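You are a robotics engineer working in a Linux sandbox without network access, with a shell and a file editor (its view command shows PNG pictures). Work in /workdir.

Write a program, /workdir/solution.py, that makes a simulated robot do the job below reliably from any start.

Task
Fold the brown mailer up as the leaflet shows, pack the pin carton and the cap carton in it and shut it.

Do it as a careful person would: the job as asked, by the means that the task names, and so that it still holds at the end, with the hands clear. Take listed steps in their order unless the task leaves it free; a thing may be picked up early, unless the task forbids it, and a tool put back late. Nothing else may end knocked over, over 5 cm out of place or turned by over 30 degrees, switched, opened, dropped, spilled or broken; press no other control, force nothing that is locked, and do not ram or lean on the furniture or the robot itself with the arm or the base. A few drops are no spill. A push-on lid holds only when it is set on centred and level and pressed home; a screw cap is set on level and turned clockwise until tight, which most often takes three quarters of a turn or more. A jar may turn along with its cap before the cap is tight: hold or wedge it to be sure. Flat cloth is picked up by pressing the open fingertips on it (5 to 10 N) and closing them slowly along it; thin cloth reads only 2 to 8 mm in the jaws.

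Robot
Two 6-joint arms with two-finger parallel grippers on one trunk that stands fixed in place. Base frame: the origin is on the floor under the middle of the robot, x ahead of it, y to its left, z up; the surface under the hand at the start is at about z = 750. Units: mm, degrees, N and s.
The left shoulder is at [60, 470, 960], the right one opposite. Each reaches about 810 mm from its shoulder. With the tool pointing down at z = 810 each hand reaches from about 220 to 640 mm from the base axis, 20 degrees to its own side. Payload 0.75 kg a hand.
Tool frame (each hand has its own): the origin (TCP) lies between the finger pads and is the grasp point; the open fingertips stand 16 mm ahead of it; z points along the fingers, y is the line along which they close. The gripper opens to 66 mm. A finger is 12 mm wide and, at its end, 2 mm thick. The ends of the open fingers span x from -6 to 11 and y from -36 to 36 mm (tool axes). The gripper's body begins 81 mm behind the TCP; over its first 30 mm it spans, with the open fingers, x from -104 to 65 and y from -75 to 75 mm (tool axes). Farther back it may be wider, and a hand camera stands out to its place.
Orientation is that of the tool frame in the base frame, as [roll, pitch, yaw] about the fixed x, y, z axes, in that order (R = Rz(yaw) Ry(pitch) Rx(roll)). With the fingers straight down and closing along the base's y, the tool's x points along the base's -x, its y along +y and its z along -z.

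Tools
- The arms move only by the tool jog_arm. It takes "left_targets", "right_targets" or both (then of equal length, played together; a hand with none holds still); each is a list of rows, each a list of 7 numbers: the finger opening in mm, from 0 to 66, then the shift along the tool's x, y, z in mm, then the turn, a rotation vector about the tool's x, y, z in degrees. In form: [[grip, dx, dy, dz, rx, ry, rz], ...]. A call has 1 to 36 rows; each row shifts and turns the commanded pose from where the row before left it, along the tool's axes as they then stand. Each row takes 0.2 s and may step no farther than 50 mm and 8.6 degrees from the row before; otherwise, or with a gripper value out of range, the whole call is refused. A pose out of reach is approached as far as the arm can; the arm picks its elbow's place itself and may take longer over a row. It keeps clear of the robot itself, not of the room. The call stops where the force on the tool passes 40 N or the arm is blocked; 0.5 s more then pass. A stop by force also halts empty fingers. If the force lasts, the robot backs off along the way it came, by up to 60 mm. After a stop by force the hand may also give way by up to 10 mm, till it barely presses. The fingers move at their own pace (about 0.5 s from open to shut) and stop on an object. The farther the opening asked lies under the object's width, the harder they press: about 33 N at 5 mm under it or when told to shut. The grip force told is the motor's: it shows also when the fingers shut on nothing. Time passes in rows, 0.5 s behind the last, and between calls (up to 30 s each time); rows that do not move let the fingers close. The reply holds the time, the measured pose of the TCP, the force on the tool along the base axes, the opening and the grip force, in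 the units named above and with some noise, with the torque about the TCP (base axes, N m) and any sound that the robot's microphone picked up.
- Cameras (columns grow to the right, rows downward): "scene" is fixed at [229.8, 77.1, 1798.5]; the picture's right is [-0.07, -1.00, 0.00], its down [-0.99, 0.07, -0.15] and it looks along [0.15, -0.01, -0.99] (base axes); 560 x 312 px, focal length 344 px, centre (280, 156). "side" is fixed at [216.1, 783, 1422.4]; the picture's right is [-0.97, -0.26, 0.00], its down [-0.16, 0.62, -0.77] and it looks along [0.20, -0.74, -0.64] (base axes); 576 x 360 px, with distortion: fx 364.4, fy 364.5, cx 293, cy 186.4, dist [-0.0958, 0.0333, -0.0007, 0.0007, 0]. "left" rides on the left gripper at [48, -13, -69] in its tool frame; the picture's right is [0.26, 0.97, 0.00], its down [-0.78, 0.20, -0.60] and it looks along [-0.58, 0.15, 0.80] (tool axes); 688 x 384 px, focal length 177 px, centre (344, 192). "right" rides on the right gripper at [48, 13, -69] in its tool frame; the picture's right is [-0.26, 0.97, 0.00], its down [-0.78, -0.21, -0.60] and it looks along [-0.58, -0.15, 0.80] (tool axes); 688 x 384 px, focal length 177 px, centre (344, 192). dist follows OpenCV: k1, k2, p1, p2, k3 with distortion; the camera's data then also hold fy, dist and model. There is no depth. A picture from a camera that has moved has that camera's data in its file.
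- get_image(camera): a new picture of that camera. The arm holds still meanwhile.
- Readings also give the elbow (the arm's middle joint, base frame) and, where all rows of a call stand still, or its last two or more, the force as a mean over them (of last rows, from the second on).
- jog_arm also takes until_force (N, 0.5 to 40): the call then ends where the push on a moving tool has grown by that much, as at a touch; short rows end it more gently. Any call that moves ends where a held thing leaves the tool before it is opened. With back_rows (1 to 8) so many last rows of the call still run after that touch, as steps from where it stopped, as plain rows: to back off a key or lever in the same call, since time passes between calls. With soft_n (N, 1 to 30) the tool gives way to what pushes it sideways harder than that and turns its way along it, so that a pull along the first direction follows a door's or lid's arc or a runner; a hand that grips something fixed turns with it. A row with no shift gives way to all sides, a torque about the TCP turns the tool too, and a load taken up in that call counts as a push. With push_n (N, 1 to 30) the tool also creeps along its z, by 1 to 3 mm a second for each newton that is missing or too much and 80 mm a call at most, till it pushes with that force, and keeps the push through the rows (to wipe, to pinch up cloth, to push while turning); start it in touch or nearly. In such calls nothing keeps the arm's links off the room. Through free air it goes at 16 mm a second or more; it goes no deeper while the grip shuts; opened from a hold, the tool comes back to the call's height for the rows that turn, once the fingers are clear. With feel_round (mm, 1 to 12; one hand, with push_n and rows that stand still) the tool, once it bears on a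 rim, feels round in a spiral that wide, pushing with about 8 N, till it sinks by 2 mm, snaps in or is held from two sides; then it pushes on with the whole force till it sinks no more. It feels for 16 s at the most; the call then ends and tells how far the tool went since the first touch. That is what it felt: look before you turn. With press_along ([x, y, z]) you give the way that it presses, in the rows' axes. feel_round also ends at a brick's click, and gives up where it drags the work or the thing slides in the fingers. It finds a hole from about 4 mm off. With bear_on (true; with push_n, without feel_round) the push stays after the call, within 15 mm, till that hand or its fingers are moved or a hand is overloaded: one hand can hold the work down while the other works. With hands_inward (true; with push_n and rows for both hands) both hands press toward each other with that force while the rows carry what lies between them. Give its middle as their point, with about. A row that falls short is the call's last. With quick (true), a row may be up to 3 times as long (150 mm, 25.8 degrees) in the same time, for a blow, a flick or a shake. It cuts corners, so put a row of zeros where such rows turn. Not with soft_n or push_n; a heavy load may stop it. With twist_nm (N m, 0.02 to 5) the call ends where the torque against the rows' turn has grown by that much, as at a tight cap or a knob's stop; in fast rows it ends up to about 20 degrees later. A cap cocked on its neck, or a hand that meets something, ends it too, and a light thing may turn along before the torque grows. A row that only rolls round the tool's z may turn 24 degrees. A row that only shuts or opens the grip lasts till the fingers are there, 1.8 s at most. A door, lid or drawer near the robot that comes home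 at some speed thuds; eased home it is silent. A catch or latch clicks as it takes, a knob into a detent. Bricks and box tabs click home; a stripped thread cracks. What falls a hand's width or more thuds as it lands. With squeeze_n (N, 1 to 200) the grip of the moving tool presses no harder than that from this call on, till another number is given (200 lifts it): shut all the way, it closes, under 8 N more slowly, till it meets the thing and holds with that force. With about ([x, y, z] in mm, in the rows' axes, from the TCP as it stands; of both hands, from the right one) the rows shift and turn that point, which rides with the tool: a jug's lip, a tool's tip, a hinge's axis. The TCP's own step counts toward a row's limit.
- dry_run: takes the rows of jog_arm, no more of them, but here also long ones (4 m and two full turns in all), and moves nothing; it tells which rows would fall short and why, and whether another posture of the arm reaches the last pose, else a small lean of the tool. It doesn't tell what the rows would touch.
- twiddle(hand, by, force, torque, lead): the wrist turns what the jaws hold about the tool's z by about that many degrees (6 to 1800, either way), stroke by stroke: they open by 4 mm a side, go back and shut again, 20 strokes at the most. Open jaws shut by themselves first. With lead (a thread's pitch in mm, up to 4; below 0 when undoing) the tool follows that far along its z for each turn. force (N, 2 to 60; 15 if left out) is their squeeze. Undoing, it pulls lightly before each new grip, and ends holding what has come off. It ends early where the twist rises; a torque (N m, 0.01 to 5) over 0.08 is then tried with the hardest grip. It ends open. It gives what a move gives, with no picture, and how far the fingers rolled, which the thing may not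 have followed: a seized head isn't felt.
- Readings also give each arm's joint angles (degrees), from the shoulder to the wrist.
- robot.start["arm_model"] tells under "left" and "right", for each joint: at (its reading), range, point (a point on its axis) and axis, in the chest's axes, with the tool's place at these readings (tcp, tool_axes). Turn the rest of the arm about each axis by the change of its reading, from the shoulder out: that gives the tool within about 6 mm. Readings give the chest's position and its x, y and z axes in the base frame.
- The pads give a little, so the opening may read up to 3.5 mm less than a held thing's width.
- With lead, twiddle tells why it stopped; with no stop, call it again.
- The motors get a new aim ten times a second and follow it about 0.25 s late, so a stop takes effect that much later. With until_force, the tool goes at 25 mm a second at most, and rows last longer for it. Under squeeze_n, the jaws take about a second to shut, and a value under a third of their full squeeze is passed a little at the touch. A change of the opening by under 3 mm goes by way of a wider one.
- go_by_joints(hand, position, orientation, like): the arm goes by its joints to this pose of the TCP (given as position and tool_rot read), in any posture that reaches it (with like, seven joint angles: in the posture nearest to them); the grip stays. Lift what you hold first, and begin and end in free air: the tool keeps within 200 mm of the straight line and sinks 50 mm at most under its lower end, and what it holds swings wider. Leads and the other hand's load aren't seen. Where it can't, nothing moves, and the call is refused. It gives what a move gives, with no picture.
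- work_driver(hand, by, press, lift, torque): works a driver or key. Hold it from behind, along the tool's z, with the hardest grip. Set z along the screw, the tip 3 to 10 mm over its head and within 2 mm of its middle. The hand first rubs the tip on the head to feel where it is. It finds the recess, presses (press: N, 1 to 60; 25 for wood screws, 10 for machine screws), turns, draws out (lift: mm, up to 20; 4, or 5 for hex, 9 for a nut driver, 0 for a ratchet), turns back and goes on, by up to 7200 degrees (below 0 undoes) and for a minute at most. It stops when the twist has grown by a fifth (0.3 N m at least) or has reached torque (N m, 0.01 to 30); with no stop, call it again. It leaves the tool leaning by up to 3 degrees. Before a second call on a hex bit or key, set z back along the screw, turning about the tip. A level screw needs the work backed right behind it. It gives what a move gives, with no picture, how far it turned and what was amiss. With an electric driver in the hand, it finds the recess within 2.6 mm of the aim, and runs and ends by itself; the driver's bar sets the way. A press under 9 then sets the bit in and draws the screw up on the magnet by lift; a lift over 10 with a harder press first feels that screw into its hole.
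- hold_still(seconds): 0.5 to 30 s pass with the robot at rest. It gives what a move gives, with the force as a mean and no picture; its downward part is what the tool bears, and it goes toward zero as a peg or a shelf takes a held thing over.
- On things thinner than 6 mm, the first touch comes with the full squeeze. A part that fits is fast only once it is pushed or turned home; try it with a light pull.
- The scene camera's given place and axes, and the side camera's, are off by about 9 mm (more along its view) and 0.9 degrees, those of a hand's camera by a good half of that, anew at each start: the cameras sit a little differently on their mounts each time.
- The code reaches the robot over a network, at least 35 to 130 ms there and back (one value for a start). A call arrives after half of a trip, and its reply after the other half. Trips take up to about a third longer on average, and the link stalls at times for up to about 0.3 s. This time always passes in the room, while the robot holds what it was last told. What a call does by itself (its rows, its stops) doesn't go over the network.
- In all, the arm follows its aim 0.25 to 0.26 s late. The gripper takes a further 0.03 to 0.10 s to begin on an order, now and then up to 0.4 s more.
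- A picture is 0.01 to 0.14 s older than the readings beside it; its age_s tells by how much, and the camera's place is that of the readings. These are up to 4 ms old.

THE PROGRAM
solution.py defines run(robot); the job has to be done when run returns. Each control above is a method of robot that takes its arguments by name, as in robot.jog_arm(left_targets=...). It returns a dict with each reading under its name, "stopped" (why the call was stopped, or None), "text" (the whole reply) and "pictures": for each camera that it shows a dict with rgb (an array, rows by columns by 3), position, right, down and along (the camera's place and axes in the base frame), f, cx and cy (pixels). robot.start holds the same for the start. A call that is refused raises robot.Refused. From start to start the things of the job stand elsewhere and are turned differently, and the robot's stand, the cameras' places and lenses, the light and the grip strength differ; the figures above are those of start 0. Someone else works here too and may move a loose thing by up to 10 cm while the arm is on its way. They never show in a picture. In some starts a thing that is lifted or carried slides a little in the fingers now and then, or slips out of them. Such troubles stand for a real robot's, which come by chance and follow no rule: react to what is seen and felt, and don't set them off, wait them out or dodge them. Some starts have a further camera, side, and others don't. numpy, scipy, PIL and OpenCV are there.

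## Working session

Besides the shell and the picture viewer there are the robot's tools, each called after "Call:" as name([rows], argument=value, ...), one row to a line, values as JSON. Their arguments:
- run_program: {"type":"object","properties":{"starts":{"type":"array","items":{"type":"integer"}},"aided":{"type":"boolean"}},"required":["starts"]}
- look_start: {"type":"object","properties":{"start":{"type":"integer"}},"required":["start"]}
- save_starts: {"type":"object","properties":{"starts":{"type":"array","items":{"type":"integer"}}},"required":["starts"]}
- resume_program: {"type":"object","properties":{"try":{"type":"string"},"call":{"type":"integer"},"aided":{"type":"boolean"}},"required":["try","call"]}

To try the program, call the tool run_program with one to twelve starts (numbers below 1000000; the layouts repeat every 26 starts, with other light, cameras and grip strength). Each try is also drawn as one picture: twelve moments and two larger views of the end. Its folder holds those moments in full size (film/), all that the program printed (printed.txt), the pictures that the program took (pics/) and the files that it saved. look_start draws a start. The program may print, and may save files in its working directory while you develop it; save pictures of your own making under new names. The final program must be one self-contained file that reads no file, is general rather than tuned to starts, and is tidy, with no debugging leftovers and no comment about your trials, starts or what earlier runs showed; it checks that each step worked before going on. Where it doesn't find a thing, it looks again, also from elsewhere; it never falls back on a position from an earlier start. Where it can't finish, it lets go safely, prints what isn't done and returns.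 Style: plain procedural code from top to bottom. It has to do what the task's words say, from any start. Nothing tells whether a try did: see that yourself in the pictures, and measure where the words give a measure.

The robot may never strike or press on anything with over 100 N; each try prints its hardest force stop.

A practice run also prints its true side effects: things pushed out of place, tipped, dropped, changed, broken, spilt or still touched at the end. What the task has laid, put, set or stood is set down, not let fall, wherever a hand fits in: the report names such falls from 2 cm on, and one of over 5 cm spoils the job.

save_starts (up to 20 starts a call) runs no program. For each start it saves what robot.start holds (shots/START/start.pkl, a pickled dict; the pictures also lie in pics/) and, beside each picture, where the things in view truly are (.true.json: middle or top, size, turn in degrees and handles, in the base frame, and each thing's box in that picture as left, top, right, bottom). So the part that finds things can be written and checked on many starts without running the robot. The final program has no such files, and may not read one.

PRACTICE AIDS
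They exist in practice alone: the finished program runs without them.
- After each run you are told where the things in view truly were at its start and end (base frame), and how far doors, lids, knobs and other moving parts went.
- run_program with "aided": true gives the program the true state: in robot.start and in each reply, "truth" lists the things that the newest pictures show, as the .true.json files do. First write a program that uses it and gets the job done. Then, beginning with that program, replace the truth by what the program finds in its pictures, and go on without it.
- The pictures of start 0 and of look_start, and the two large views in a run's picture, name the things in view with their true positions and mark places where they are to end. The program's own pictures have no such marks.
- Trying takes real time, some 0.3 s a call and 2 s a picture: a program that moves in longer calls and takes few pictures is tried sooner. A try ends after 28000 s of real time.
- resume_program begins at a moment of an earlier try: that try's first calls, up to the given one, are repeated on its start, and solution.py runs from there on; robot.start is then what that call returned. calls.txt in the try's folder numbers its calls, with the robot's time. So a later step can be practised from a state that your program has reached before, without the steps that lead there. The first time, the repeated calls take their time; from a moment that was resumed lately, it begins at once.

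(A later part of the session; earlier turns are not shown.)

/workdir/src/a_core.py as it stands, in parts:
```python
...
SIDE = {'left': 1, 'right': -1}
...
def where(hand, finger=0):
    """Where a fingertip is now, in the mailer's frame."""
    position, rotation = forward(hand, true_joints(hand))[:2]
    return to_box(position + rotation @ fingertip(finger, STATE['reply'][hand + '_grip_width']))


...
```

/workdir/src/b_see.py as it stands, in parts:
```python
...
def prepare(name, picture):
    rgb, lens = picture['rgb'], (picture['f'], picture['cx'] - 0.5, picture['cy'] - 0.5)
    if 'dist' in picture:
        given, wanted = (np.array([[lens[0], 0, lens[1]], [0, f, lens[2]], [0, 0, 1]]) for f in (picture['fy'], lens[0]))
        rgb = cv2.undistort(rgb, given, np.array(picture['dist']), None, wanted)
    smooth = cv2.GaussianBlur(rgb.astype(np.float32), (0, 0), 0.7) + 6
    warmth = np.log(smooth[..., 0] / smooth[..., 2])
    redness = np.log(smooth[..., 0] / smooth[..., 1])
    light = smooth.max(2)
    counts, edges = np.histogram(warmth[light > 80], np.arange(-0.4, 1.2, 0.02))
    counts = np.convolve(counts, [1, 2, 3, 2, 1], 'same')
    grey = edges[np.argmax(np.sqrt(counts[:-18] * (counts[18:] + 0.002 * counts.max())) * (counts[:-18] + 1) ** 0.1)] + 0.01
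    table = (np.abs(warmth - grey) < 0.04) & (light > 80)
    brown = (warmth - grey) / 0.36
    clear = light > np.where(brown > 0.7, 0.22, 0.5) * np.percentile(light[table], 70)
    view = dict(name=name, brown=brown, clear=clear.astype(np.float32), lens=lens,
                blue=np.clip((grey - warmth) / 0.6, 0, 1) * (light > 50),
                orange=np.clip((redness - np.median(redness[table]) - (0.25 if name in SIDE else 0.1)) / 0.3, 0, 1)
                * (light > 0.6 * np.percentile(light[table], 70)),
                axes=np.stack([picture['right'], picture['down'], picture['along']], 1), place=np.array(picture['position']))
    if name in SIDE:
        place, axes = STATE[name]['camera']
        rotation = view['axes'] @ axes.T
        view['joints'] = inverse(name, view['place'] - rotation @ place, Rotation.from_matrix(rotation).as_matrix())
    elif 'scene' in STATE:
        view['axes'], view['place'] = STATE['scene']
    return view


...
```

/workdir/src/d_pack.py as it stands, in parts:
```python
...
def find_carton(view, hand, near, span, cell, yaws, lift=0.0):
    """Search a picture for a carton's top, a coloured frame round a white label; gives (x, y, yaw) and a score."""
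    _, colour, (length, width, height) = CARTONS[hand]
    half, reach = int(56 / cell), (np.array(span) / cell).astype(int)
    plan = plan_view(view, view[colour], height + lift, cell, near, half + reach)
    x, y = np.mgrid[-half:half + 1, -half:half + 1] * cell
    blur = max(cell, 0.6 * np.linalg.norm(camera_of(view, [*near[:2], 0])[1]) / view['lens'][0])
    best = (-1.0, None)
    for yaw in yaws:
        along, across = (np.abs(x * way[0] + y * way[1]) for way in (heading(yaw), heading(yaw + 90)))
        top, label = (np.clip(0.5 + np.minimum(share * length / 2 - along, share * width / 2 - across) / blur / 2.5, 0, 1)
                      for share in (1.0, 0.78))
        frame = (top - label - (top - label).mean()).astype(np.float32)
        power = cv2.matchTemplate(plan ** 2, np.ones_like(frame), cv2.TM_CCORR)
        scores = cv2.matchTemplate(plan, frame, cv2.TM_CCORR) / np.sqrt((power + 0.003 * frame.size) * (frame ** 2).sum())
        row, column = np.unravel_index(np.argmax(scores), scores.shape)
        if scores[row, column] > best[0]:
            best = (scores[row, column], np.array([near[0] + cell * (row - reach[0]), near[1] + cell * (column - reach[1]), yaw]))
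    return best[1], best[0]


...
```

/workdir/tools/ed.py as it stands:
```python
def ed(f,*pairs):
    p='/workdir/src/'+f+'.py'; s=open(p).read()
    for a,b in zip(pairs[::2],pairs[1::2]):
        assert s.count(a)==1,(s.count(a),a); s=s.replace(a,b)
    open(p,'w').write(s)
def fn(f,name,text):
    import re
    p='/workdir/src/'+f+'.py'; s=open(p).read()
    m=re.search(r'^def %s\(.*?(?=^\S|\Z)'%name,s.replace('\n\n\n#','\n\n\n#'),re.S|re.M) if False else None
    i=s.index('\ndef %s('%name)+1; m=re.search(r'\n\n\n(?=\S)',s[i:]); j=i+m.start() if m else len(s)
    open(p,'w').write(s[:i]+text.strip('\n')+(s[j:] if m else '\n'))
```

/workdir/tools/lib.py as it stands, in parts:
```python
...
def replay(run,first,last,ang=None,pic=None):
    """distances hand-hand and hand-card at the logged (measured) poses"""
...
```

```bash
cd /workdir && python3 - <<'E'
exec(open('/workdir/tools/ed.py').read())
ed('b_see',"""                orange=np.clip((redness - np.median(redness[table]) - (0.25 if name in SIDE else 0.1)) / 0.3, 0, 1)
                * (light > 0.6 * np.percentile(light[table], 70)),""",
"""                orange=np.clip((redness - np.median(redness[table]) - 0.03) / 0.35, 0, 1) * (light > 0.58 * daylight),""",
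"""    clear = light > np.where(brown > 0.7, 0.22, 0.5) * np.percentile(light[table], 70)""",
"""    daylight = np.percentile(light[table], 70)
    clear = light > np.where(brown > 0.7, 0.22, 0.5) * daylight""")
ed('d_pack',"""    x, y = np.mgrid[-half:half + 1, -half:half + 1] * cell
""","""    plan = cv2.morphologyEx(plan, cv2.MORPH_TOPHAT, cv2.getStructuringElement(cv2.MORPH_ELLIPSE, (int(27 / cell) | 1,) * 2))
    x, y = np.mgrid[-half:half + 1, -half:half + 1] * cell
""","0.003 * frame.size","0.002 * frame.size")
E
sed -i "s/if t:$/if 0:/" /tmp/c1.py; python3 /tmp/c1.py | awk '{printf "%s%s", $0, (NR%3?"":"\n")}'; echo; for s in 1 3 7 10 17 20 22; do echo "--- $s"; W=150 ./lg 62.$s 3 4 | grep -v -E "down|edge| set|low r| 44 r" | head -14; done
```

```text
  0  0.74 d  22 | 0.53 d  23 |  1  0.52 d  13 | 0.73 d  16 |  2  0.40 d 949 | 0.67 d  17 |
  3  0.74 d  13 | 0.34 d  23 |  4  0.49 d   6 | 0.63 d   6 |  5  0.72 d  23 | 0.61 d  31 |
  6  0.71 d  11 | 0.70 d  11 |  7  0.48 d  10 | 0.71 d  14 |  8  0.69 d  11 | 0.62 d  12 |
  9  0.75 d  12 | 0.61 d  16 | 10  0.70 d  13 | 0.52 d  11 | 11  0.74 d  21 | 0.72 d  13 |
 12  0.71 d  41 | 0.70 d  40 | 13  0.65 d   9 | 0.53 d  14 | 14  0.52 d  13 | 0.54 d   7 |
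 15  0.73 d   4 | 0.51 d   6 | 16  0.45 d  20 | 0.74 d  19 | 17  0.65 d   4 | 0.39 d 382 |
 18  0.68 d   3 | 0.65 d   5 | 19  0.45 d   5 | 0.62 d   6 | 20  0.59 d  10 | 0.30 d 518 |
 21  0.40 d  11 | 0.60 d  22 | 22  0.62 d  11 | 0.47 d  55 | 23  0.72 d  27 | 0.60 d  30 |
 24  0.69 d  20 | 0.57 d  30 | 25  0.63 d  10 | 0.68 d  24 |100  0.59 d  13 | 0.62 d   5 |
101  0.70 d  10 | 0.43 d  17 |102  0.53 d  24 | 0.62 d  20 |103  0.47 d   8 | 0.73 d   5 |
104  0.75 d  13 | 0.58 d  10 |105  0.64 d  23 | 0.66 d  14 |106  0.60 d   9 | 0.65 d   8 |
107  0.69 d   3 | 0.53 d   8 |108  0.72 d  12 | 0.70 d  13 |109  0.68 d  11 | 0.65 d   2 |
110  0.60 d  16 | 0.68 d   7 |111  0.64 d  21 | 0.68 d  21 |112  0.65 d  22 | 0.73 d  31 |
113  0.61 d  21 | 0.64 d  33 |114  0.74 d  19 | 0.75 d  25 |115  0.63 d   8 | 0.70 d  15 |
116  0.69 d  13 | 0.27 d 188 |117  0.54 d   6 | 0.55 d  14 |118  0.51 d  18 | 0.75 d   6 |
119  0.59 d   4 | 0.68 d  10 |
--- 1
131 LOC s (323.6 -2.2 -2.7) sh0.98 {b=87 lid=4} [-2 2 2 y0] Lbe=-10 Lfe=1 Rbe=-10 Rlidw=10 b=86 lid=4
133 LOC s (323.6 -2.2 -2.7) sh0.97 {b=87 lid=3} [-2 2 2 y0] Lbe=-10 Lfe=1 Rbe=-10 Rlidw=10 b=86 lid=4
137 hold l(20 71 4) e(-1.2 3.5 1.5) F(-5 6 24) [-2 2 1 y0] Lbe=-10 Lfe=1 Rbe=-10 Rlidw=10 b=86 lid=4
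138 slid l(21 66 4) e(-0.4 -1.2 1.4) F(2 -3 18) [-32 -8 1 y-4] Lbe=-10 Rbe=-10 Rlidw=10 b=74 lid=3
141 LOC s+r (368.3 -7.5 -6.7) sh0.96 {b=74 Lbe=-10 lid=3 Rbe=-10 Rw=11} [-2 1 1 y0] Lbe=-10 Rbe=-10 Rlidw=10 b=74 lid=3
149 lift r(-109 20 -0) e(1.1 -4.0 -3.5) F(-9 -1 -1) [-1 1 1 y2] Lbe=-10 b=74 lid=3
150 peel 2.5 r(-94 18 38) e(-3.1 -5.7 -6.1) F(-7 -5 1) [2 2 1 y3] Lbe=-12 Rbe=-10 b=74 f=41 lid=3
153 LOC s (372.7 -7.7 -4.2) sh0.94 {b=74 f=15 lid=3} [-2 2 1 y0] Lbe=-12 b=74 f=18 lid=3
158 140 r(-16 24 30) e(-2.2 0.2 0.4) F(-5 -2 8) [2 0 1 y3] Lbe=-14 Lfe=-10 Rbe=-9 Rfe=-10 b=73 f=140 lid=3
160 front r(-81 -150 138) e(-1.4 0.3 -1.6) F(-0 1 -1) [3 0 1 y3] Lbe=-14 Rlidw=10 b=73 f=83 lid=3
163 LOC s+r (377.9 -9.5 -1.3) sh0.72 {b=73 f=83 Lbe=-10 Lw=2 lid=4 Rbe=-10 Rw=11} [-2 1 1 y0] Lbe=-14 Rbe=-9 Rlidw=10 b=73 f=83 lid=3
--- 3
138 LOC s (325.8 5.5 -4.7) sh0.98 {b=88} [1 -4 2 y-1] Lbe=-9 Lfe=1 Rbe=-9 Rlidw=10 b=86 lid=2
140 LOC s (325.8 5.6 -4.7) sh0.97 {b=88} [1 -5 2 y-1] Lbe=-9 Lfe=1 Rbe=-9 Rlidw=10 b=86 lid=2
144 hold l(20 70 4) e(-1.3 2.9 1.1) F(-2 -1 18) [1 -5 1 y-1] Lbe=-9 Lfe=1 Rbe=-9 Rlidw=10 b=86 lid=2
145 slid l(20 67 4) e(-0.9 -0.0 1.2) F(-1 -2 17) [-27 -13 1 y-4] Lbe=-10 Rbe=-9 Rlidw=10 b=79 lid=2
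148 LOC s+r (371.5 -6.0 -8.6) sh0.94 {b=79 Lbe=-10 lid=3 Rbe=-10 Rw=11} [0 -5 1 y0] Lbe=-10 Rbe=-9 Rlidw=10 b=79 lid=2
156 lift r(-110 20 1) e(1.1 -4.4 -2.1) F(-8 1 -1) [2 -5 1 y1] Lbe=-10 Rbe=-9 b=79 f=2 lid=2
157 peel 21.1 r(-60 13 44) e(31.4 -11.3 -0.1) F(1 2 -0) [5 -5 1 y2] Lbe=-12 Rlidw=10 b=79 f=6 lid=2
160 LOC s (374.8 -5.9 -5.8) sh0.97 {b=78 lid=2} [1 -6 1 y-1] Lbe=-12 b=79 f=6 lid=2
165 lift r(-108 18 2) e(1.3 -6.1 -1.2) F(-8 -1 2) [3 -6 1 y1] Lbe=-13 Rbe=-9 b=78 f=9 lid=2
166 peel 6.2 r(-81 17 43) e(8.6 -7.4 -0.5) F(-4 0 1) [5 -6 1 y2] Lbe=-14 Rbe=-9 b=78 f=58 lid=2
169 LOC s (379.2 -6.5 -3.1) sh0.97 {b=77 f=26} [1 -5 1 y-1] Lbe=-14 b=77 f=29 lid=2
174 140 r(-15 24 32) e(-1.2 -0.2 2.9) F(-3 1 6) [4 -7 1 y1] Lbe=-14 Lfe=-7 Rbe=-9 Rfe=-7 b=75 f=138 lid=2
176 front r(-83 -150 141) e(-2.7 -0.4 1.0) F(-0 1 -1) [5 -7 1 y1] Lbe=-14 Lfe=-1 Rfe=-1 Rlidw=10 b=75 f=82 lid=2
179 LOC s+r (382.6 -8.4 -0.6) sh0.97 {b=74 f=82 Lbe=-10 Rbe=-10 Rw=11} [1 -6 1 y-1] Lbe=-14 Lfe=-1 Rbe=-9 Rlidw=10 b=75 f=82 lid=2
--- 7
139 LOC s (320.3 -1.7 -4.9) sh0.98 {b=86} [-5 3 2 y1] Lbe=-8 Lfe=1 Rbe=-8 Rlidw=13 b=85
141 LOC s (320.3 -1.7 -4.9) sh0.98 {b=86} [-5 3 2 y1] Lbe=-8 Lfe=1 Rbe=-8 Rlidw=13 b=85
145 hold l(18 71 4) e(-2.7 3.9 1.8) F(-3 2 21) [-5 3 1 y1] Lbe=-8 Lfe=1 Rbe=-8 Rlidw=13 b=85
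146 slid l(19 68 4) e(-1.5 0.7 1.5) F(4 -4 14) [-14 -3 1 y-5] Lbe=-8 Rbe=-8 Rlidw=13 b=76
149 LOC s+r (388.6 -5.7 -10.3) sh0.98 {b=79 Lbe=-10 lid=-3 Rbe=-10 Rw=12} [-5 3 1 y0] Lbe=-8 Rbe=-8 Rlidw=13 b=76
157 lift r(-109 21 1) e(1.1 -3.1 -2.6) F(-9 -3 -0) [-3 4 1 y1] Lbe=-8 Rbe=-8 b=76 f=2
158 peel 22.4 r(-58 14 43) e(31.9 -9.9 -1.3) F(0 -0 0) [-2 4 1 y2] Lbe=-8 Rbe=-8 b=76
161 LOC s (390.0 -5.1 -8.7) sh0.98 {b=79 lid=-4 tuck=2} [-4 4 1 y1] Lbe=-8 Rbe=-8 b=76
166 lift r(-108 21 1) e(0.7 -3.5 -2.7) F(-8 -2 -2) [-3 4 1 y2] Lbe=-8 Rbe=-8 b=76 f=2
167 peel 19.3 r(-58 16 45) e(30.1 -8.2 1.2) F(1 3 0) [-3 4 1 y2] Lbe=-8 Rbe=-8 b=76
170 LOC s (391.8 -5.0 -7.5) sh0.98 {b=79 lid=-4 tuck=2} [-4 3 1 y1] Lbe=-8 Rbe=-8 b=76
175 lift r(-107 21 2) e(0.8 -3.4 -2.3) F(-7 -0 -1) [-2 4 1 y2] Lbe=-8 Rbe=-8 b=76 f=2
176 peel 19.5 r(-59 13 45) e(29.7 -11.0 0.5) F(0 -1 0) [-2 4 1 y2] Lbe=-8 Rbe=-8 b=76
179 LOC s (393.7 -4.9 -6.3) sh0.97 {b=79 lid=-4 tuck=3} [-4 3 1 y0] Lbe=-8 Rbe=-8 b=76
--- 10
115 LOC s (325.5 4.8 -1.4) sh0.98 {b=86} [0 -2 2 y0] Lbe=-7 Lfe=1 Rbe=-7 Rlidw=11 b=85
117 LOC s (325.5 4.8 -1.4) sh0.97 {b=86} [0 -2 2 y0] Lbe=-7 Lfe=1 Rlidw=11 b=85
121 hold l(22 69 5) e(0.8 2.4 2.1) F(-2 1 22) [0 -2 1 y0] Lbe=-7 Lfe=1 Rbe=-7 Rlidw=11 b=85
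122 slid l(19 68 5) e(-1.7 0.6 2.2) F(-3 2 22) [-37 -6 1 y-8] Lbe=-8 Rbe=-7 Rlidw=11 b=66
125 LOC s+r (365.7 -2.9 -9.2) sh0.99 {b=69 Lbe=-10 lid=-3 Rbe=-10 Rw=10} [0 -2 1 y0] Lbe=-8 Rbe=-7 Rlidw=11 b=66
133 lift r(-110 21 1) e(0.3 -3.3 -4.1) F(-8 1 -1) [1 -2 1 y0] Lbe=-8 b=67
134 peel 25.3 r(-53 12 45) e(37.4 -11.8 -0.3) F(-1 -1 -0) [4 -3 1 y2] Lbe=-8 Rbe=-7 b=68 f=2
137 LOC s (369.3 -4.4 -6.7) sh0.99 {b=69 f=20 lid=-2} [0 -3 1 y0] Lbe=-8 b=68 f=2
142 lift r(-107 19 4) e(0.8 -5.3 -0.7) F(-12 -10 0) [3 -2 2 y2] Lbe=-8 b=68 f=5
143 peel 5.6 r(-78 20 47) e(9.8 -4.1 1.3) F(-5 -2 1) [5 -3 2 y3] Lbe=-8 Rbe=-7 b=68 f=59
146 LOC s (375.2 -5.7 -4.1) sh0.98 {b=69 f=26 lid=-2} [-1 -2 1 y0] Lbe=-8 b=68 f=30
151 140 r(-14 24 33) e(-0.1 0.1 3.5) F(-5 1 7) [3 -4 1 y2] Lbe=-10 Lfe=-10 Rbe=-7 Rfe=-10 b=68 f=140
153 front r(-79 -152 140) e(0.9 -2.1 0.0) F(1 -1 -0) [4 -4 1 y2] Lbe=-10 Rlidw=11 b=68 f=83
156 LOC s+r (378.9 -7.8 -1.8) sh0.94 {b=68 f=84 Lbe=-10 Rbe=-10 Rw=12} [0 -2 1 y0] Lbe=-10 Rbe=-7 Rlidw=11 b=68 f=83
--- 17
131 LOC s (338.8 -1.5 -2.2) sh0.94 {b=85} [-2 6 2 y0] Lbe=-8 Lfe=1 Rbe=-8 Rlidw=11 b=85
133 LOC s (338.9 -1.5 -2.2) sh0.95 {b=85} [-2 6 2 y0] Lbe=-8 Lfe=1 Rlidw=11 b=85
137 hold l(18 69 4) e(-3.2 2.2 1.8) F(-3 2 21) [-2 6 1 y0] Lbe=-8 Lfe=1 Rbe=-8 Rlidw=11 b=85
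138 slid l(18 65 5) e(-3.1 -1.7 1.9) F(-1 -2 19) [-7 -1 1 y-3] Lbe=-8 Rbe=-8 b=78
141 LOC s+r (423.4 -6.9 -5.0) sh0.95 {b=79 Lbe=-10 Rbe=-10 Rw=10} [-3 6 1 y0] Lbe=-8 Rbe=-8 Rlidw=11 b=78
149 lift r(-109 21 -2) e(1.0 -3.4 -3.8) F(-8 0 -0) [-1 7 1 y1] Lbe=-8 Rbe=-8 b=78
150 peel 25.4 r(-55 6 40) e(35.3 -17.8 -2.4) F(1 1 -1) [0 7 1 y2] Lbe=-8 Rbe=-8 b=78 f=10
153 LOC s (425.0 -5.6 -3.5) sh0.99 {b=79 f=16 lid=-2} [-1 6 1 y0] Lbe=-8 Rbe=-8 b=78 f=10
158 lift r(-104 19 -0) e(3.1 -5.4 -2.2) F(-8 -2 1) [0 7 1 y1] Lbe=-8 Rbe=-8 b=78 f=12
159 peel 10.4 r(-76 17 39) e(11.2 -6.7 -3.8) F(-4 1 -3) [1 7 1 y1] Lbe=-8 Rbe=-8 b=78 f=61
162 LOC s (428.0 -4.9 -2.0) sh0.97 {b=80 f=28 lid=-2} [-2 6 1 y0] Lbe=-8 Rbe=-8 b=78 f=32
167 lift r(-75 10 3) e(32.5 -14.1 1.0) F(1 3 -1) [-2 6 1 y1] Lbe=-8 Rbe=-8 b=78 f=55
168 peel 16.3 r(-68 9 38) e(19.6 -14.5 -4.3) F(-6 -5 -3) [-2 6 1 y1] Lbe=-8 Rbe=-8 b=78 f=71
171 LOC s (427.9 -4.7 -1.8) sh0.99 {b=80 f=37 lid=-2} [-2 6 1 y1] Lbe=-8 Rbe=-8 b=78 f=39
--- 20
103 LOC s (339.2 -9.6 -2.7) sh0.98 {b=86} [-7 0 2 y0] Lbe=-10 Lfe=1 Rbe=-10 Rlidw=11 b=85
105 LOC s (339.2 -9.5 -2.8) sh0.97 {b=86} [-7 0 2 y0] Lbe=-10 Lfe=1 Rbe=-10 Rlidw=11 b=85
109 hold l(20 70 5) e(-1.4 3.1 2.9) F(-3 3 21) [-7 0 1 y0] Lbe=-10 Lfe=1 Rbe=-10 Rlidw=11 b=85
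110 slid l(22 67 6) e(0.6 -0.0 3.5) F(1 -2 18) [-43 -13 2 y-8] Lbe=-12 Rbe=-10 Rlidw=11 b=64
113 LOC s+r (384.9 -11.1 -10.9) sh0.66 {b=81 Lbe=-10 Rbe=-10 Rw=11} [-8 -1 2 y0] Lbe=-12 Rbe=-10 Rlidw=11 b=64
121 lift r(-110 20 0) e(1.5 -4.3 -4.0) F(-9 -1 -1) [-6 -1 2 y1] Lbe=-10 b=65
122 peel 3.9 r(-88 20 43) e(3.4 -4.4 -2.2) F(-6 -0 2) [-3 -1 2 y3] Lbe=-10 Rbe=-10 b=71 f=49
125 LOC s (390.0 -12.3 -7.4) sh0.99 {b=74 f=24 lid=-3} [-8 -1 2 y-1] Lbe=-10 b=71 f=24
130 140 r(-13 25 33) e(0.7 1.1 3.8) F(-4 1 6) [1 -5 1 y4] Lbe=-13 Lfe=-7 Rbe=-10 Rfe=-7 b=72 f=138
132 front r(-80 -151 139) e(-0.1 -0.7 -0.9) F(-0 1 -0) [2 -5 2 y5] Lbe=-13 Rlidw=11 b=72 f=82
135 LOC s+r (397.3 -16.7 -2.0) sh0.86 {b=72 f=83 Lbe=-10 Rbe=-10 Rw=13} [-6 0 2 y0] Lbe=-13 Rbe=-10 Rlidw=11 b=72 f=82
--- 22
103 LOC s (328.4 -3.2 -5.4) sh0.98 {b=86 lid=5 tuck=-2} [1 1 2 y0] Lbe=-9 Lfe=1 Rbe=-9 Rlidw=16 b=86 lid=5
105 LOC s (328.5 -3.4 -5.5) sh0.97 {b=86 lid=5 tuck=-2} [1 2 2 y0] Lbe=-9 Lfe=1 Rbe=-9 Rlidw=16 b=86 lid=5
109 hold l(16 71 3) e(-4.6 4.1 0.2) F(-1 -1 16) [1 2 1 y0] Lbe=-9 Lfe=1 Rbe=-9 Rlidw=16 b=86 lid=5
110 slid l(21 71 2) e(0.3 3.6 -0.4) F(4 -5 14) [-8 -3 1 y-5] Lbe=-9 Rbe=-9 Rlidw=16 b=78 lid=4
113 LOC s+r (398.6 -2.4 -10.0) sh0.93 {b=79 Lbe=-10 lid=3 Rbe=-10 Rw=12} [1 1 1 y0] Lbe=-9 Rbe=-9 Rlidw=16 b=78 lid=4
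121 lift r(-110 24 1) e(0.9 -0.3 -5.3) F(-7 5 -3) [2 2 1 y1] Lbe=-9 Rbe=-9 b=78 lid=4
122 peel 26.8 r(-56 12 43) e(35.7 -12.1 -4.0) F(-1 -3 -0) [4 1 1 y2] Lbe=-9 Rlidw=16 b=78 f=8 lid=4
125 LOC s (400.1 -2.4 -8.3) sh0.98 {b=78 lid=3} [3 2 1 y0] Lbe=-9 b=78 f=8 lid=4
130 lift r(-108 24 1) e(0.4 0.2 -4.3) F(-6 7 -0) [4 2 1 y0] Lbe=-9 Rbe=-9 b=78 f=8 lid=4
131 peel 8.5 r(-72 22 49) e(16.0 -2.0 2.9) F(-5 0 1) [5 1 1 y1] Lbe=-9 Rlidw=16 b=78 f=68 lid=4
134 LOC s (402.6 -2.3 -7.1) sh0.98 {b=78 f=31 lid=3} [2 2 1 y0] Lbe=-9 b=78 f=36 lid=4
139 lift r(-73 15 4) e(33.9 -8.5 -1.9) F(-0 3 -2) [2 2 1 y0] Lbe=-9 Rbe=-9 b=78 f=56 lid=4
140 peel 16.3 r(-66 17 44) e(22.0 -6.9 -2.1) F(-2 2 -2) [2 2 2 y0] Lbe=-9 Rlidw=16 b=78 f=74 lid=4
143 LOC s (402.6 -2.0 -6.7) sh0.98 {b=78 f=37 lid=3} [2 1 1 y0] Lbe=-9 b=78 f=41 lid=4
```

```bash
cd /workdir && for s in 1 3; do echo "--- $s"; W=150 ./lg 62.$s 12 99 'Lfe|Rfe|Lbe|Rbe|Lin|Rin|Lout|Rout|Ltop|Rtop|f' | head -42; done
```

```text
--- 1
448 LOC s+r (384.0 -3.1 -0.2) sh0.68 {b=87 Lw=90 lid=3 Rw=90 tuck=71} [-1 3 1 y0] Llidw=90 Rlidw=84 b=88 lid=2 tuck=72
450 LOC s (383.4 -2.8 -0.5) sh0.71 {b=87 lid=3 tuck=71} [0 3 1 y0] Llidw=90 Rlidw=84 b=88 lid=2 tuck=72
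452 squared l(-6 88 41) e(1.8 3.2 -2.8) F(-0 1 -1) [1 -2 1 y0] Llidw=90 Rlidw=84 b=88 lid=2 tuck=72
453 above l(-7 87 74) e(0.9 2.6 -2.4) F(-1 1 1) [1 0 1 y0] Llidw=90 Rlidw=84 b=88 lid=2 tuck=72
454 ridge l(-9 86 66) e(-0.7 1.7 -1.3) F(1 -1 13) [1 0 2 y0] Llidw=90 b=88 lid=2 tuck=72
456 LOC s+r (385.1 -7.5 -0.1) sh0.71 {b=87 Lw=90 lid=2 Rw=90 tuck=71} [-1 3 2 y0] Llidw=90 b=88 lid=2 tuck=72
458 round r(41 -25 149) e(0.8 -0.1 -0.9) F(3 1 -1) [-1 3 1 y0] Llidw=90 Rlidw=84 b=88 lid=4 tuck=72
459 4 80 r(38 -26 147) e(4.5 -1.4 1.3) F(4 1 1) [-1 3 1 y0] Llidw=90 Rlidw=84 b=88 lid=8 tuck=84
460 14 94 r(22 -25 142) e(3.0 0.3 5.4) F(2 2 2) [-1 3 1 y0] Llidw=90 Rlidw=84 b=90 lid=10 tuck=96
461 25 104 r(12 -25 133) e(5.3 -0.3 6.5) F(2 4 3) [-2 3 1 y-1] Llidw=90 Rlidw=84 b=91 lid=15 tuck=111
462 40 108 r(-4 -26 118) e(4.5 -1.4 6.3) F(-1 -3 1) [-3 3 1 y-1] Llidw=90 Rlidw=86 lid=28 tuck=116
463 52 110 r(-12 -26 104) e(4.6 -1.2 7.2) F(0 -1 2) [-12 2 1 y-2] Llidw=90 Rlidw=87 lid=34 tuck=129
464 61 110 r(-18 -25 92) e(3.8 -0.2 6.7) F(0 1 3) [-13 2 1 y-2] Llidw=90 Rlidw=88 lid=44 tuck=132
465 70 110 r(-21 -24 80) e(3.7 0.7 6.8) F(-0 0 3) g42.1 [-12 2 1 y-1] Llidw=90 Rlidw=88 lid=54 tuck=131
466 82 r(-5 -13 78) e(7.6 -3.2 6.7) F(0 -2 2) [-13 4 1 y-1] Llidw=90 Rlidw=88 lid=69 tuck=78
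467 90 r(-9 -12 66) e(4.1 -2.5 4.7) F(-1 -2 5) [-15 3 1 y-2] Llidw=90 Rlidw=89 lid=83 tuck=59
470 end [-15 3 1 y-2] Llidw=90 Rlidw=88 b=91 lid=51 tuck=66
475 LOC s+r (373.2 -8.2 -1.3) sh0.70 {b=92 Lw=90 lid=46 Rw=90 tuck=88} [-2 2 1 y0] Llidw=90 Rlidw=88 b=91 lid=51 tuck=66
!! shut the lid: it does not stay shut
475  [-2 2 1 y0] Llidw=90 Rlidw=88 b=91 lid=51 tuck=66
481 LOC s+r (373.5 -8.0 -1.5) sh0.70 {b=92 Lw=89 lid=46 Rw=90 tuck=88} [-3 2 1 y0] Llidw=90 Rlidw=88 b=91 lid=51 tuck=66
483 LOC s (370.5 -7.8 -1.9) sh0.72 {b=90 lid=45 tuck=88} [0 2 1 y1] Llidw=90 Rlidw=88 b=91 lid=51 tuck=66
485 squared l(-7 88 41) e(1.4 3.3 -2.8) F(0 1 -2) [1 -2 1 y0] Llidw=90 Rlidw=88 b=91 lid=51 tuck=66
486 above l(-9 86 75) e(-0.6 1.1 -0.9) F(-1 0 1) [1 0 1 y0] Llidw=90 Rlidw=88 b=91 lid=51 tuck=66
487 ridge l(-10 86 65) e(-1.6 1.9 -2.3) F(0 -0 11) [1 0 1 y0] Llidw=90 Rlidw=88 b=91 lid=51 tuck=66
489 LOC s+r (373.5 -12.3 -1.5) sh0.71 {b=92 Lw=89 lid=46 Rw=90 tuck=88} [-3 2 1 y0] Llidw=90 Rlidw=88 b=91 lid=51 tuck=66
491 round r(-23 -25 108) e(-0.0 0.2 1.8) F(0 0 -0) [-3 2 1 y0] Llidw=90 Rlidw=88 lid=51 tuck=68
492 52 110 r(-25 -23 95) e(-3.2 2.1 -1.9) F(-0 2 1) [2 1 1 y2] Llidw=90 Rlidw=88 lid=58 tuck=92
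493 61 110 r(-28 -23 86) e(-1.3 1.5 0.1) F(-0 -1 -0) [5 1 1 y3] Llidw=90 Rlidw=88 lid=65 tuck=88
494 70 110 r(-31 -24 75) e(-2.0 1.2 1.9) F(-0 -0 0) [5 1 1 y3] Llidw=90 Rlidw=88 lid=72 tuck=86
495 82 r(-14 -11 74) e(3.1 -1.0 3.6) F(-1 -3 1) [5 1 1 y3] Llidw=90 Rlidw=89 lid=79 tuck=75
496 90 r(-15 -11 66) e(2.5 -1.0 4.8) F(-2 -4 6) [5 1 1 y3] Llidw=90 Rlidw=89 lid=85 tuck=46
499 end [5 1 1 y3] Llidw=90 Rlidw=88 b=91 lid=53 tuck=62
504 LOC s+r (382.4 -15.1 0.4) sh0.69 {b=92 Lw=89 lid=49 Rw=90 tuck=88} [-2 3 1 y1] Llidw=90 Rlidw=88 b=91 lid=53 tuck=62
!! shut the lid: it does not stay shut
504  [-2 3 1 y1] Llidw=90 Rlidw=88 b=91 lid=53 tuck=62
GAVE UP 13 shut the lid
--- 3
440 LOC s+r (377.4 5.3 -2.4) sh0.81 {b=87 Lw=83 Rw=91 tuck=70} [2 -4 1 y-1] Llidw=85 Rlidw=90 b=86 tuck=71
442 LOC s (377.2 5.4 -2.3) sh0.92 {b=87 tuck=70} [2 -4 1 y-1] Llidw=85 Rlidw=90 b=86 tuck=71
444 squared l(-9 90 40) e(-0.6 4.6 -3.7) F(-1 0 -1) [2 -4 1 y-1] Llidw=85 b=86 tuck=71
445 above l(-9 88 73) e(-0.7 3.3 -3.1) F(-1 0 -1) [2 -3 1 y-1] Llidw=85 Rlidw=90 b=86 tuck=71
446 ridge l(-16 93 46) e(-8.2 8.8 -21.7) F(2 0 -0) [2 -4 1 y-1] Llidw=85 Rlidw=90 b=86 tuck=71
448 LOC s+r (377.4 5.5 -2.4) sh0.85 {b=87 Lw=83 Rw=91 tuck=70} [2 -5 1 y-1] Llidw=85 Rlidw=90 b=86 tuck=71
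450 round r(46 -26 151) e(0.5 -1.2 0.4) F(-2 -1 -0) [2 -4 1 y-1] Llidw=85 Rlidw=90 b=86 lid=1 tuck=71
451 4 80 r(38 -27 148) e(4.0 -2.2 2.6) F(1 -0 0) [1 -5 1 y-2] Llidw=85 Rlidw=90 b=87 lid=7 tuck=82
452 14 94 r(24 -26 143) e(4.0 -0.7 5.8) F(1 -0 1) [1 -5 1 y-2] Llidw=85 Rlidw=90 b=89 lid=10 tuck=97
453 25 104 r(12 -26 133) e(5.0 -1.4 6.7) F(1 0 3) [-3 -5 1 y-4] Llidw=85 Rlidw=90 b=91 lid=11 tuck=115
454 40 108 r(-2 -25 120) e(5.8 0.2 8.3) F(3 3 4) [-6 -4 1 y-5] Llidw=85 Rlidw=90 b=91 lid=21 tuck=124
455 52 110 r(-12 -24 108) e(3.9 1.1 11.1) F(-1 -1 2) [-35 -2 1 y-2] Llidw=85 Rlidw=90 b=91 lid=9 tuck=133
456 61 110 r(-17 -25 94) e(3.8 0.4 8.9) F(2 2 3) [-35 -2 1 y-2] Llidw=85 Rlidw=90 b=91 lid=19 tuck=128
457 70 110 r(-18 -25 83) e(6.0 0.2 9.6) F(1 1 4) [-35 -2 1 y-2] Llidw=85 Rlidw=90 b=91 lid=27 tuck=122
458 82 r(-1 -14 81) e(11.0 -3.6 9.9) F(-0 -5 2) [-46 0 1 y-6] Llidw=85 Rlidw=90 b=91 lid=12 tuck=76
459 90 r(1 -14 70) e(14.2 -3.6 8.2) F(5 4 11) [-47 0 1 y-6] Llidw=85 Rlidw=90 b=91 lid=6 tuck=88
462 end [-53 -1 1 y-6] Llidw=85 Rlidw=90 b=91 lid=8 tuck=59
467 LOC s+r (323.4 7.7 -7.2) sh0.79 {b=90 Lw=83 lid=9 Rw=91 tuck=88} [2 -3 1 y-1] Llidw=85 Rlidw=90 b=91 lid=8 tuck=59
!! shut the lid: it does not stay shut
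467  [2 -3 1 y-1] Llidw=85 Rlidw=90 b=91 lid=8 tuck=59
473 LOC s+r (323.3 7.3 -7.3) sh0.81 {b=89 Lw=82 lid=11 Rw=92 tuck=88} [2 -3 1 y-1] Llidw=85 Rlidw=90 b=91 lid=8 tuck=59
475 LOC s (322.7 7.7 -7.4) sh0.86 {b=88 lid=11 tuck=88} [3 -3 1 y-1] Llidw=85 Rlidw=90 b=91 lid=8 tuck=59
477 squared l(-8 88 42) e(0.1 2.8 -2.4) F(-0 2 1) [3 -5 1 y-1] Llidw=85 Rlidw=90 b=91 lid=8 tuck=59
478 above l(-9 87 73) e(-1.2 2.0 -3.0) F(-2 1 -0) [3 -3 1 y-1] Llidw=85 Rlidw=90 b=91 lid=8 tuck=59
479 ridge l(-10 86 65) e(-2.1 1.4 -2.7) F(1 0 13) [3 -3 1 y-1] Llidw=85 Rlidw=90 b=91 lid=8 tuck=59
481 LOC s+r (323.8 6.2 -7.8) sh0.74 {b=89 Lw=82 lid=11 Rw=92 tuck=88} [2 -4 1 y0] Llidw=85 Rlidw=90 b=91 lid=8 tuck=59
483 round r(24 -26 141) e(1.1 -1.2 0.4) F(-1 -0 -0) [2 -4 1 y0] Llidw=85 Rlidw=90 b=91 lid=14 tuck=79
484 14 94 r(19 -25 139) e(1.4 0.3 2.4) F(1 0 2) [2 -4 1 y0] Llidw=85 Rlidw=90 b=91 lid=15 tuck=96
485 25 104 r(8 -25 130) e(3.4 0.0 3.1) F(0 2 0) [1 -4 1 y-1] Llidw=85 Rlidw=90 lid=19 tuck=110
486 40 108 r(-5 -27 115) e(5.0 -1.6 3.4) F(-0 -3 1) [-10 -6 1 y-3] Llidw=85 Rlidw=90 b=91 lid=22 tuck=128
487 52 110 r(-13 -24 105) e(6.1 0.7 7.9) F(0 -1 3) [-12 -5 1 y-3] Llidw=86 Rlidw=90 lid=31 tuck=134
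488 61 110 r(-21 -23 91) e(2.5 1.6 5.5) F(0 1 3) [-13 -5 1 y-3] Llidw=88 Rlidw=90 lid=44 tuck=134
489 70 110 r(-24 -23 78) e(2.6 2.1 5.1) F(1 -0 3) [-13 -5 1 y-3] Llidw=88 Rlidw=90 lid=55 tuck=136
490 82 r(-8 -10 75) e(6.3 -0.4 4.1) F(1 -1 2) [-13 -5 1 y-3] Llidw=88 Rlidw=90 lid=72 tuck=102
491 90 r(-12 -11 60) e(3.5 -1.4 -1.0) F(1 -0 3) [-14 -5 1 y-3] Llidw=89 Rlidw=90 lid=90 tuck=90
494 end [-14 -5 1 y-3] Llidw=89 Rlidw=90 b=91 lid=90 tuck=90
499 LOC s+r (308.6 4.8 -10.1) sh0.92 {b=91 Lw=82 lid=89 Rw=92 tuck=88} [1 -4 1 y-1] Llidw=89 Rlidw=90 b=91 lid=90 tuck=90
== mark s13 call 499
```

```bash
cd /workdir && python3 - <<'E'
exec(open('/workdir/tools/lib.py').read())
replay('62.1',456,468,pic=456)
print()
replay('62.3',482,492,pic=481)
E
python3 tools/v.py 62.1 2 1.0 456 448 475 f11; ls runs/062_start1/film
```

```text
457 hh  | l (-10 87 65) F(0 0 12)  | r (95 -120 190) F(-6 -2 1) 
458 hh  | l (-10 87 65) F(1 -1 13)  | r (43 -27 149) F(3 1 -1) 
459 hh  | l (-10 87 65) F(1 -0 13)  | r (40 -29 147) F(4 1 1) 
460 hh  | l (-10 87 65) F(-1 2 13)  | r (24 -27 142) F(2 2 2) 
461 hh  | l (-10 87 65) F(-1 -0 12)  | r (14 -28 133) F(2 4 3) 
462 hh  | l (-14 93 50) F(-0 1 1)  | r (-2 -29 118) F(-1 -3 1) f-1/lid 1, f-1/tuck flap 5
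463 hh  | l (-15 93 50) F(1 -1 1)  | r (-10 -29 104) F(0 -1 2) f-1/lid 0, f-1/tuck flap 0
464 hh  | l (-15 93 50) F(1 -1 1)  | r (-16 -28 92) F(0 1 3) f-1/lid 0, f-1/tuck flap 0
465 hh  | l (-15 93 49) F(0 0 1)  | r (-19 -27 80) F(-0 0 3) f-1/lid 0, f-1/tuck flap 2
466 hh  | l (-16 93 49) F(0 1 1)  | r (-37 -16 77) F(0 -2 2) 
467 hh  | l (-16 93 49) F(-1 1 0)  | r (-41 -15 69) F(-1 -2 5) 
468 hh  | l (-16 93 48) F(-0 0 1)  | r (-41 -15 69) F(-0 -2 5) 

482 hh  | l (-10 86 65) F(1 0 13)  | r (69 -109 203) F(-3 -3 1) 
483 hh  | l (-10 86 65) F(-0 0 12)  | r (25 -25 141) F(-1 -0 -0) 
484 hh  | l (-10 86 65) F(0 1 12)  | r (20 -23 139) F(1 0 2) 
485 hh  | l (-10 86 65) F(-1 1 13)  | r (9 -24 130) F(0 2 0) 
486 hh  | l (-13 90 53) F(0 0 0)  | r (-4 -25 115) F(-0 -3 1) f-1/lid 0, f-1/tuck flap 4
487 hh  | l (-14 90 53) F(0 0 2)  | r (-11 -23 105) F(0 -1 3) f-1/lid 0, f-1/tuck flap 0
488 hh  | l (-14 90 52) F(1 -1 0)  | r (-20 -22 91) F(0 1 3) f-1/lid 0, f-1/tuck flap 0
489 hh  | l (-15 90 52) F(1 0 0)  | r (-23 -21 78) F(1 -0 3) f-1/lid 0, f-1/tuck flap 1
490 hh  | l (-15 91 51) F(1 1 0)  | r (-41 -9 75) F(1 -1 2) 
491 hh  | l (-15 91 51) F(-0 -1 2)  | r (-44 -9 63) F(1 -0 3) 
492 hh  | l (-16 91 50) F(0 -0 1)  | r (-45 -10 64) F(1 -1 3) 
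00_0s.png
01_122s.png
02_355s.png
03_482s.png
04_682s.png
05_818s.png
06_901s.png
07_971s.png
08_1094s.png
09_1131s.png
10_1206s.png
11_1272s.png
```

View /workdir/view/a.png

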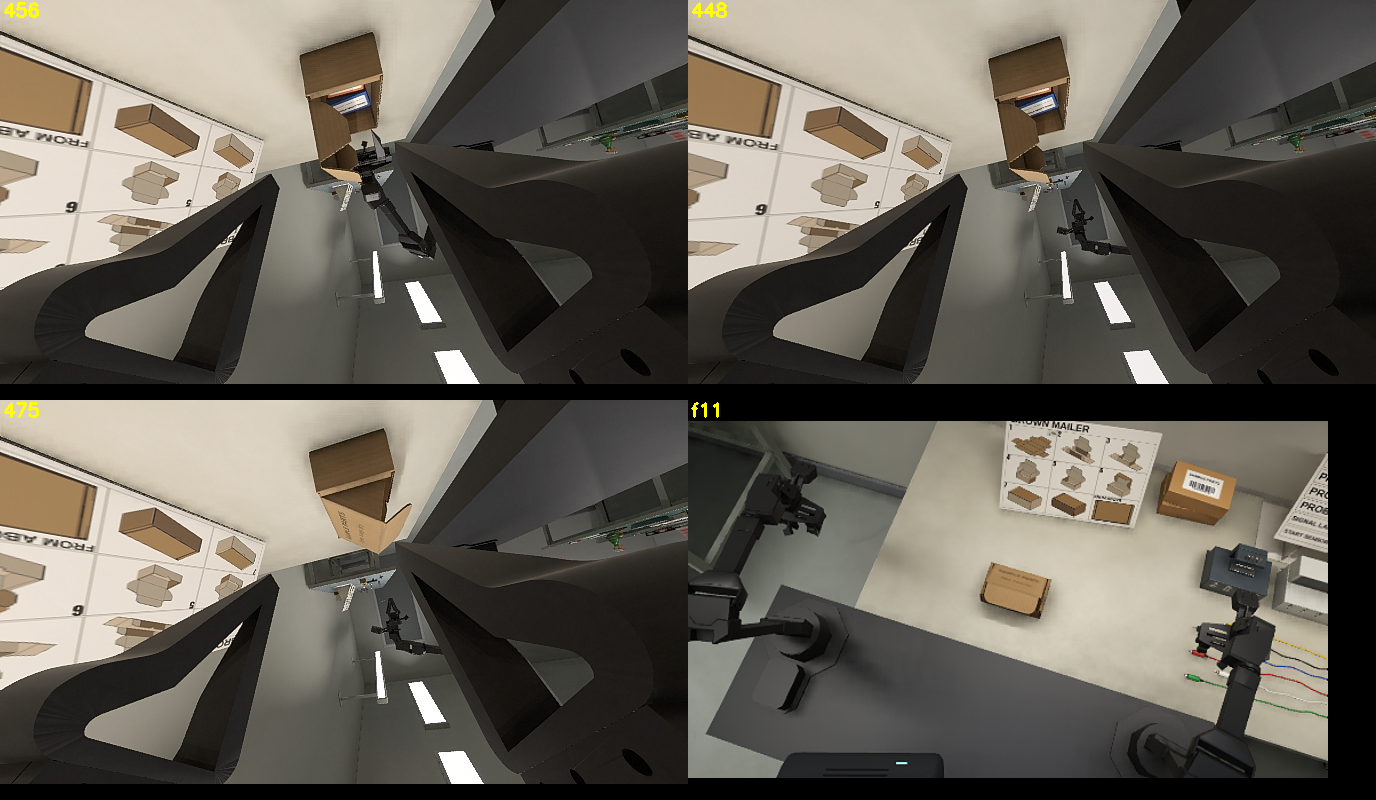

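```bash
cd /workdir && for s in 1 3 17; do echo "--- $s"; W=130 ./lg 62.$s 8 9 'Lfe|Rfe|Lbe|Rbe|Lin|Rin|Lout|Rout|Ltop|Rtop|f|b|lid|Rlidw' | grep -v -E "packed|LOC" | head -19; done; grep -h -i -E "slip|fell|fall|drop" runs/062_start{1,3,17}/printed.txt | head; cat tools/mock.py
```

```text
--- 1
327 seek (539 300 42) 0.66 [0 2 1 y-1] 
329 sight (4 3 -2) 0.71 [0 2 1 y-1]
331 sight (0 0 0) 0.75 [0 2 1 y-1]
333 grasp l(157 318 6) e(0.5 -1.2 -0.4) F(-1 -0 0) g53.4 [0 2 1 y-1]
334 lift l(155 319 16) e(-2.1 -0.2 -5.1) F(-0 -1 -3) g53.4 [0 2 1 y-1]
!! pack the pin carton: a carton slipped out of the fingers
336  [-1 2 1 y0]
351 seek (515 279 36) 0.66 [0 2 1 y-1] 
353 sight (5 4 -3) 0.76 [0 2 1 y-1]
355 sight (0 0 0) 0.76 [0 2 1 y-1]
357 grasp l(134 298 6) e(0.4 -0.3 0.5) F(-0 -0 0) g53.4 [0 2 1 y-1]
358 lift l(132 299 17) e(-1.7 0.6 -4.3) F(1 0 -3) g53.4 [0 2 1 y-1]
361 above l(-2 32 79) e(-2.4 1.5 -1.0) F(-0 1 -2) g53.4 [-1 2 1 y0]
362 sight (2 -1 0) 0.69 [-1 2 1 y0]
363 down l(-0 29 10) e(0.5 1.1 2.0) F(-1 2 -2) g53.4 [-1 2 1 y0]
364 open l(-1 28 7) e(-0.1 0.3 -0.1) F(0 1 -0) [-3 2 1 y-1]
366 out l(-29 150 130) e(1.5 -0.2 0.5) F(1 -0 -0) [-3 3 1 y-1]
--- 3
344 seek (464 318 42) 0.68 [1 -5 1 y-1] 
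346 sight (4 4 -2) 0.75 [1 -5 1 y-1] Llidw=1
348 sight (0 0 0) 0.77 [1 -5 1 y-1] Llidw=1
350 grasp l(85 324 6) e(-0.3 1.7 -0.3) F(-0 -0 2) g53.5 [1 -5 1 y-1] Llidw=1
351 lift l(84 324 17) e(-0.5 2.0 -4.4) F(2 -1 -3) g53.5 [1 -5 1 y-1] Llidw=1
354 above l(-2 33 77) e(-1.7 2.1 -3.0) F(-1 2 -2) g53.5 [2 -6 1 y-1] Llidw=1
355 sight (-1 1 0) 0.67 [2 -6 1 y-1] Llidw=1
356 down l(3 29 8) e(0.9 1.6 0.1) F(1 -2 0) g53.5 [-1 -2 1 y-3]
357 open l(3 28 7) e(0.6 0.5 -0.3) F(0 -0 -1) [-1 -1 1 y-2]
359 out l(-28 150 128) e(2.3 0.5 -1.6) F(2 -3 -0) [-1 -1 1 y-2] Llidw=1
--- 17
409 seek (557 267 90) 0.68 [-1 6 1 y0] 
411 sight (2 2 0) 0.77 [-1 6 1 y0]
413 sight (0 -1 0) 0.76 [-1 6 1 y0]
415 grasp l(173 266 6) e(-0.9 -0.5 -0.2) F(-2 1 -0) g53.4 [-1 6 1 y0]
416 lift l(173 267 18) e(-1.0 0.1 -3.4) F(1 0 -3) g53.4 [-1 6 1 y0]
419 above l(-2 31 77) e(-2.3 0.6 -2.6) F(-2 1 -2) g53.4 [-74 -105 2 y48] Llidw=1
420 sight (2 -1 0) 0.71 [-74 -105 2 y48] Llidw=1
   # 421 heard: click
421 down l(-16 3 34) e(-15.4 -24.2 26.2) F(-8 4 20) g53.4 [-118 -112 9 y19 t9] Llidw=34
!! pack the pin carton: the pin carton caught on something
421  [-118 -112 9 y19 t9] Llidw=34
436 clamp r(-41 -25 32) e(12.2 0.1 8.2) F(2 -0 7) g3.6 [6 13 4 y8 t3]
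438 press r(-48 -25 32) e(5.6 0.1 7.7) F(-4 -6 23) g1.9 [1 10 4 y4 t3]
448 seek (383 189 0) 0.67 [4 5 1 y0] 
451 sight (2 1 0) 0.77 [4 5 1 y0] Llidw=14
453 sight (0 1 0) 0.75 [4 5 1 y0] Llidw=14
455 grasp l(4 185 7) e(0.7 -0.1 1.4) F(-1 1 1) g53.5 [4 5 1 y0] Llidw=14
456 lift l(2 186 19) e(-1.4 0.8 -2.0) F(1 0 -3) g53.5 [4 5 1 y0] Llidw=14
459 above l(-3 31 78) e(-3.3 0.4 -2.0) F(-1 2 -2) g53.5 [4 5 1 y1] Llidw=14
SUMMARY step 13 t 1271.5 real 1841 ['9:a carton slipped out of the fingers', '13:it does not stay shut', '13:it does not stay shut'] [-2 3 1 y1] 
SUMMARY step 13 t 1254.7 real 1859 ['1:a carton slipped out of the fingers', '13:it does not stay shut'] [1 -4 1 y-1] 
import sys,glob,traceback
from scipy.spatial import cKDTree
exec(open('/workdir/tools/clear.py').read())
for f in sorted(glob.glob('/workdir/src/[c-y]_*.py')): exec(compile(open(f).read(),f,'exec'))
class Fake:
    Refused=RuntimeError
    def rep(s): return dict(stopped=None,text='',**{h+'_grip_width':max(1.8,STATE[h]['grip']) for h in SIDE},**{h+'_ft_force':[0,0,0] for h in SIDE})
    def __getattr__(s,k): return lambda **kw: s.rep()
def locate(hand=None,unsure=(),here=False):
    if hand and not here: jump(hand, *LOOK(hand), grip=66)
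    return 0.1
LOOK=lambda hand:((10, 225 * SIDE[hand], 200), own(hand, 90, 50, 90))
def take(n): return None
def choose(v,c): STATE['angles'].update(c[0])
def opening(h): return {'carton':STATE[h]['grip']+5}.get(STATE[h]['holds'],max(8,STATE[h]['grip']))
def holding(h): return True
def after(name,fn):
    f=globals()[name]
    def g(*a):
        r=f(*a); fn(*a); return r
    globals()[name]=g
def lock_fix(h): STATE['clicked']=True
after('lock_side_wall',lock_fix)
after('swing_front_wall',lambda *a: STATE['angles'].update({'front wall':88}))
after('lower_lid',lambda: STATE['angles'].update({'lid':91}))
FOOT=[]
def true_joints(h): return inverse(h,*STATE[h]['goal'])
def tell(*a): pass
pic=mark=tell
BOD={}
def pts(hand,p,R,g):
    g=int(round(g/4)*4)
    if g not in BOD: BOD[g]={k:v[::2] for k,v in body(g).items()}
    B={k:v@R.T+p for k,v in BOD[g].items()}
    P=forward(hand,inverse(hand,p,R))[2]; ball=np.vstack([np.eye(3),-np.eye(3)])*35
    B['arm']=(np.linspace(P[3],P[2],8)[:,None]+ball).reshape(-1,3)
    return {k:(v-[*STATE['box'][:2],TABLE])@box_axes() for k,v in B.items()}
ONLY=None; LIM=8; SKIP=set()
def DEVHOOK(hand,st,finger):
    arm=STATE[hand]; kind='move'
    if finger is None:
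        kind='JUMP'; q0=true_joints(hand); S=[(*forward(hand,q0+(st-q0)*t)[:2],arm['grip']) for t in np.linspace(0,1,14)]
    else: S=[s[:3] for s in st][::max(1,len(st)//14)]+[st[-1][:3]]
    o=OTHER[hand]; T=cKDTree(np.vstack(list(pts(o,*STATE[o]['goal'],STATE[o]['grip']).values())))
    poses=panel_poses(STATE['angles']); hit={}; qs=[]
    for i,(p,R,g) in enumerate(S):
        qs.append(inverse(hand,p,R))
        for k,P in pts(hand,p,R,g).items():
            low=P[P[:,2]<28]; FOOT.append((low@box_axes().T)[:,:2]+STATE['box'][:2])
            def note(n,d,lim):
                key=(k[0] if k[0] in 'tf' else k)+'/'+n
                if d<lim and d<hit.get(key,(99,))[0]: hit[key]=(d,i)
            if k[0] not in'tf' or kind=='JUMP': note('table',P[:,2].min(),LIM)
            W=P@box_axes().T+[*STATE['box'][:2],0]; note('robot',np.hypot(np.maximum(W[:,0]-180,0),np.maximum(W[:,2]-105,0)).min(),32)
            note('OTHER',T.query(P)[0].min(),25)
            for n,ol in OUTLINES.items():
                if poses[n][0][2,2]>.999 and abs(poses[n][1][2])<1 or n in SKIP: continue
                note(n.replace('left ','L').replace('right ','R'),plate_dist((P-poses[n][1])@poses[n][0],ol).min(),LIM if kind=='move' else 20)
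    qs=np.array(qs); w=[]
    if qs[:,2].min()<35: w.append('q3=%d'%qs[:,2].min())
    if abs(qs[:,3]).max()>158: w.append('q5=%d'%abs(qs[:,3]).max())
    if qs[:,4].min()<16 or qs[:,4].max()>112: w.append('q6=%d..%d'%(qs[:,4].min(),qs[:,4].max()))
    if abs(qs[:,5]).max()>158: w.append('q7=%d'%abs(qs[:,5]).max())
    fr=[f for f in traceback.extract_stack() if '/src/' in f.filename]
    if ONLY and kind!=ONLY: hit={k:v for k,v in hit.items() if k.split('/')[1] in('robot','OTHER')}
    if hit or w: print('>'.join('%s:%d'%(f.name,f.lineno) for f in fr[-2:]),hand[0],kind,*w,'; '.join('%s %d@%d'%(k,*v) for k,v in hit.items()))
def setup(box,angles={},**hands):
    STATE.clear(); STATE.update(robot=Fake(),box=np.zeros(3),angles=dict(angles),clicked=False)
    for h in SIDE:
        R=tilted(0,0); g=(to_base((300,520*SIDE[h],230))-R@fingertip(0,0),R)
        STATE[h]=dict(offsets=np.zeros(6),aim=g,goal=g,grip=66.,push=np.zeros(3),holds=None)
    STATE['box']=np.array(box,float)
    for h,(p,R,g) in hands.items():
        R=box_axes()@R; G=(to_base(p)-R@fingertip(0,g),R); STATE[h].update(aim=G,goal=G,grip=g)
    STATE['reply']=STATE['robot'].rep()
exec(sys.stdin.read())
```

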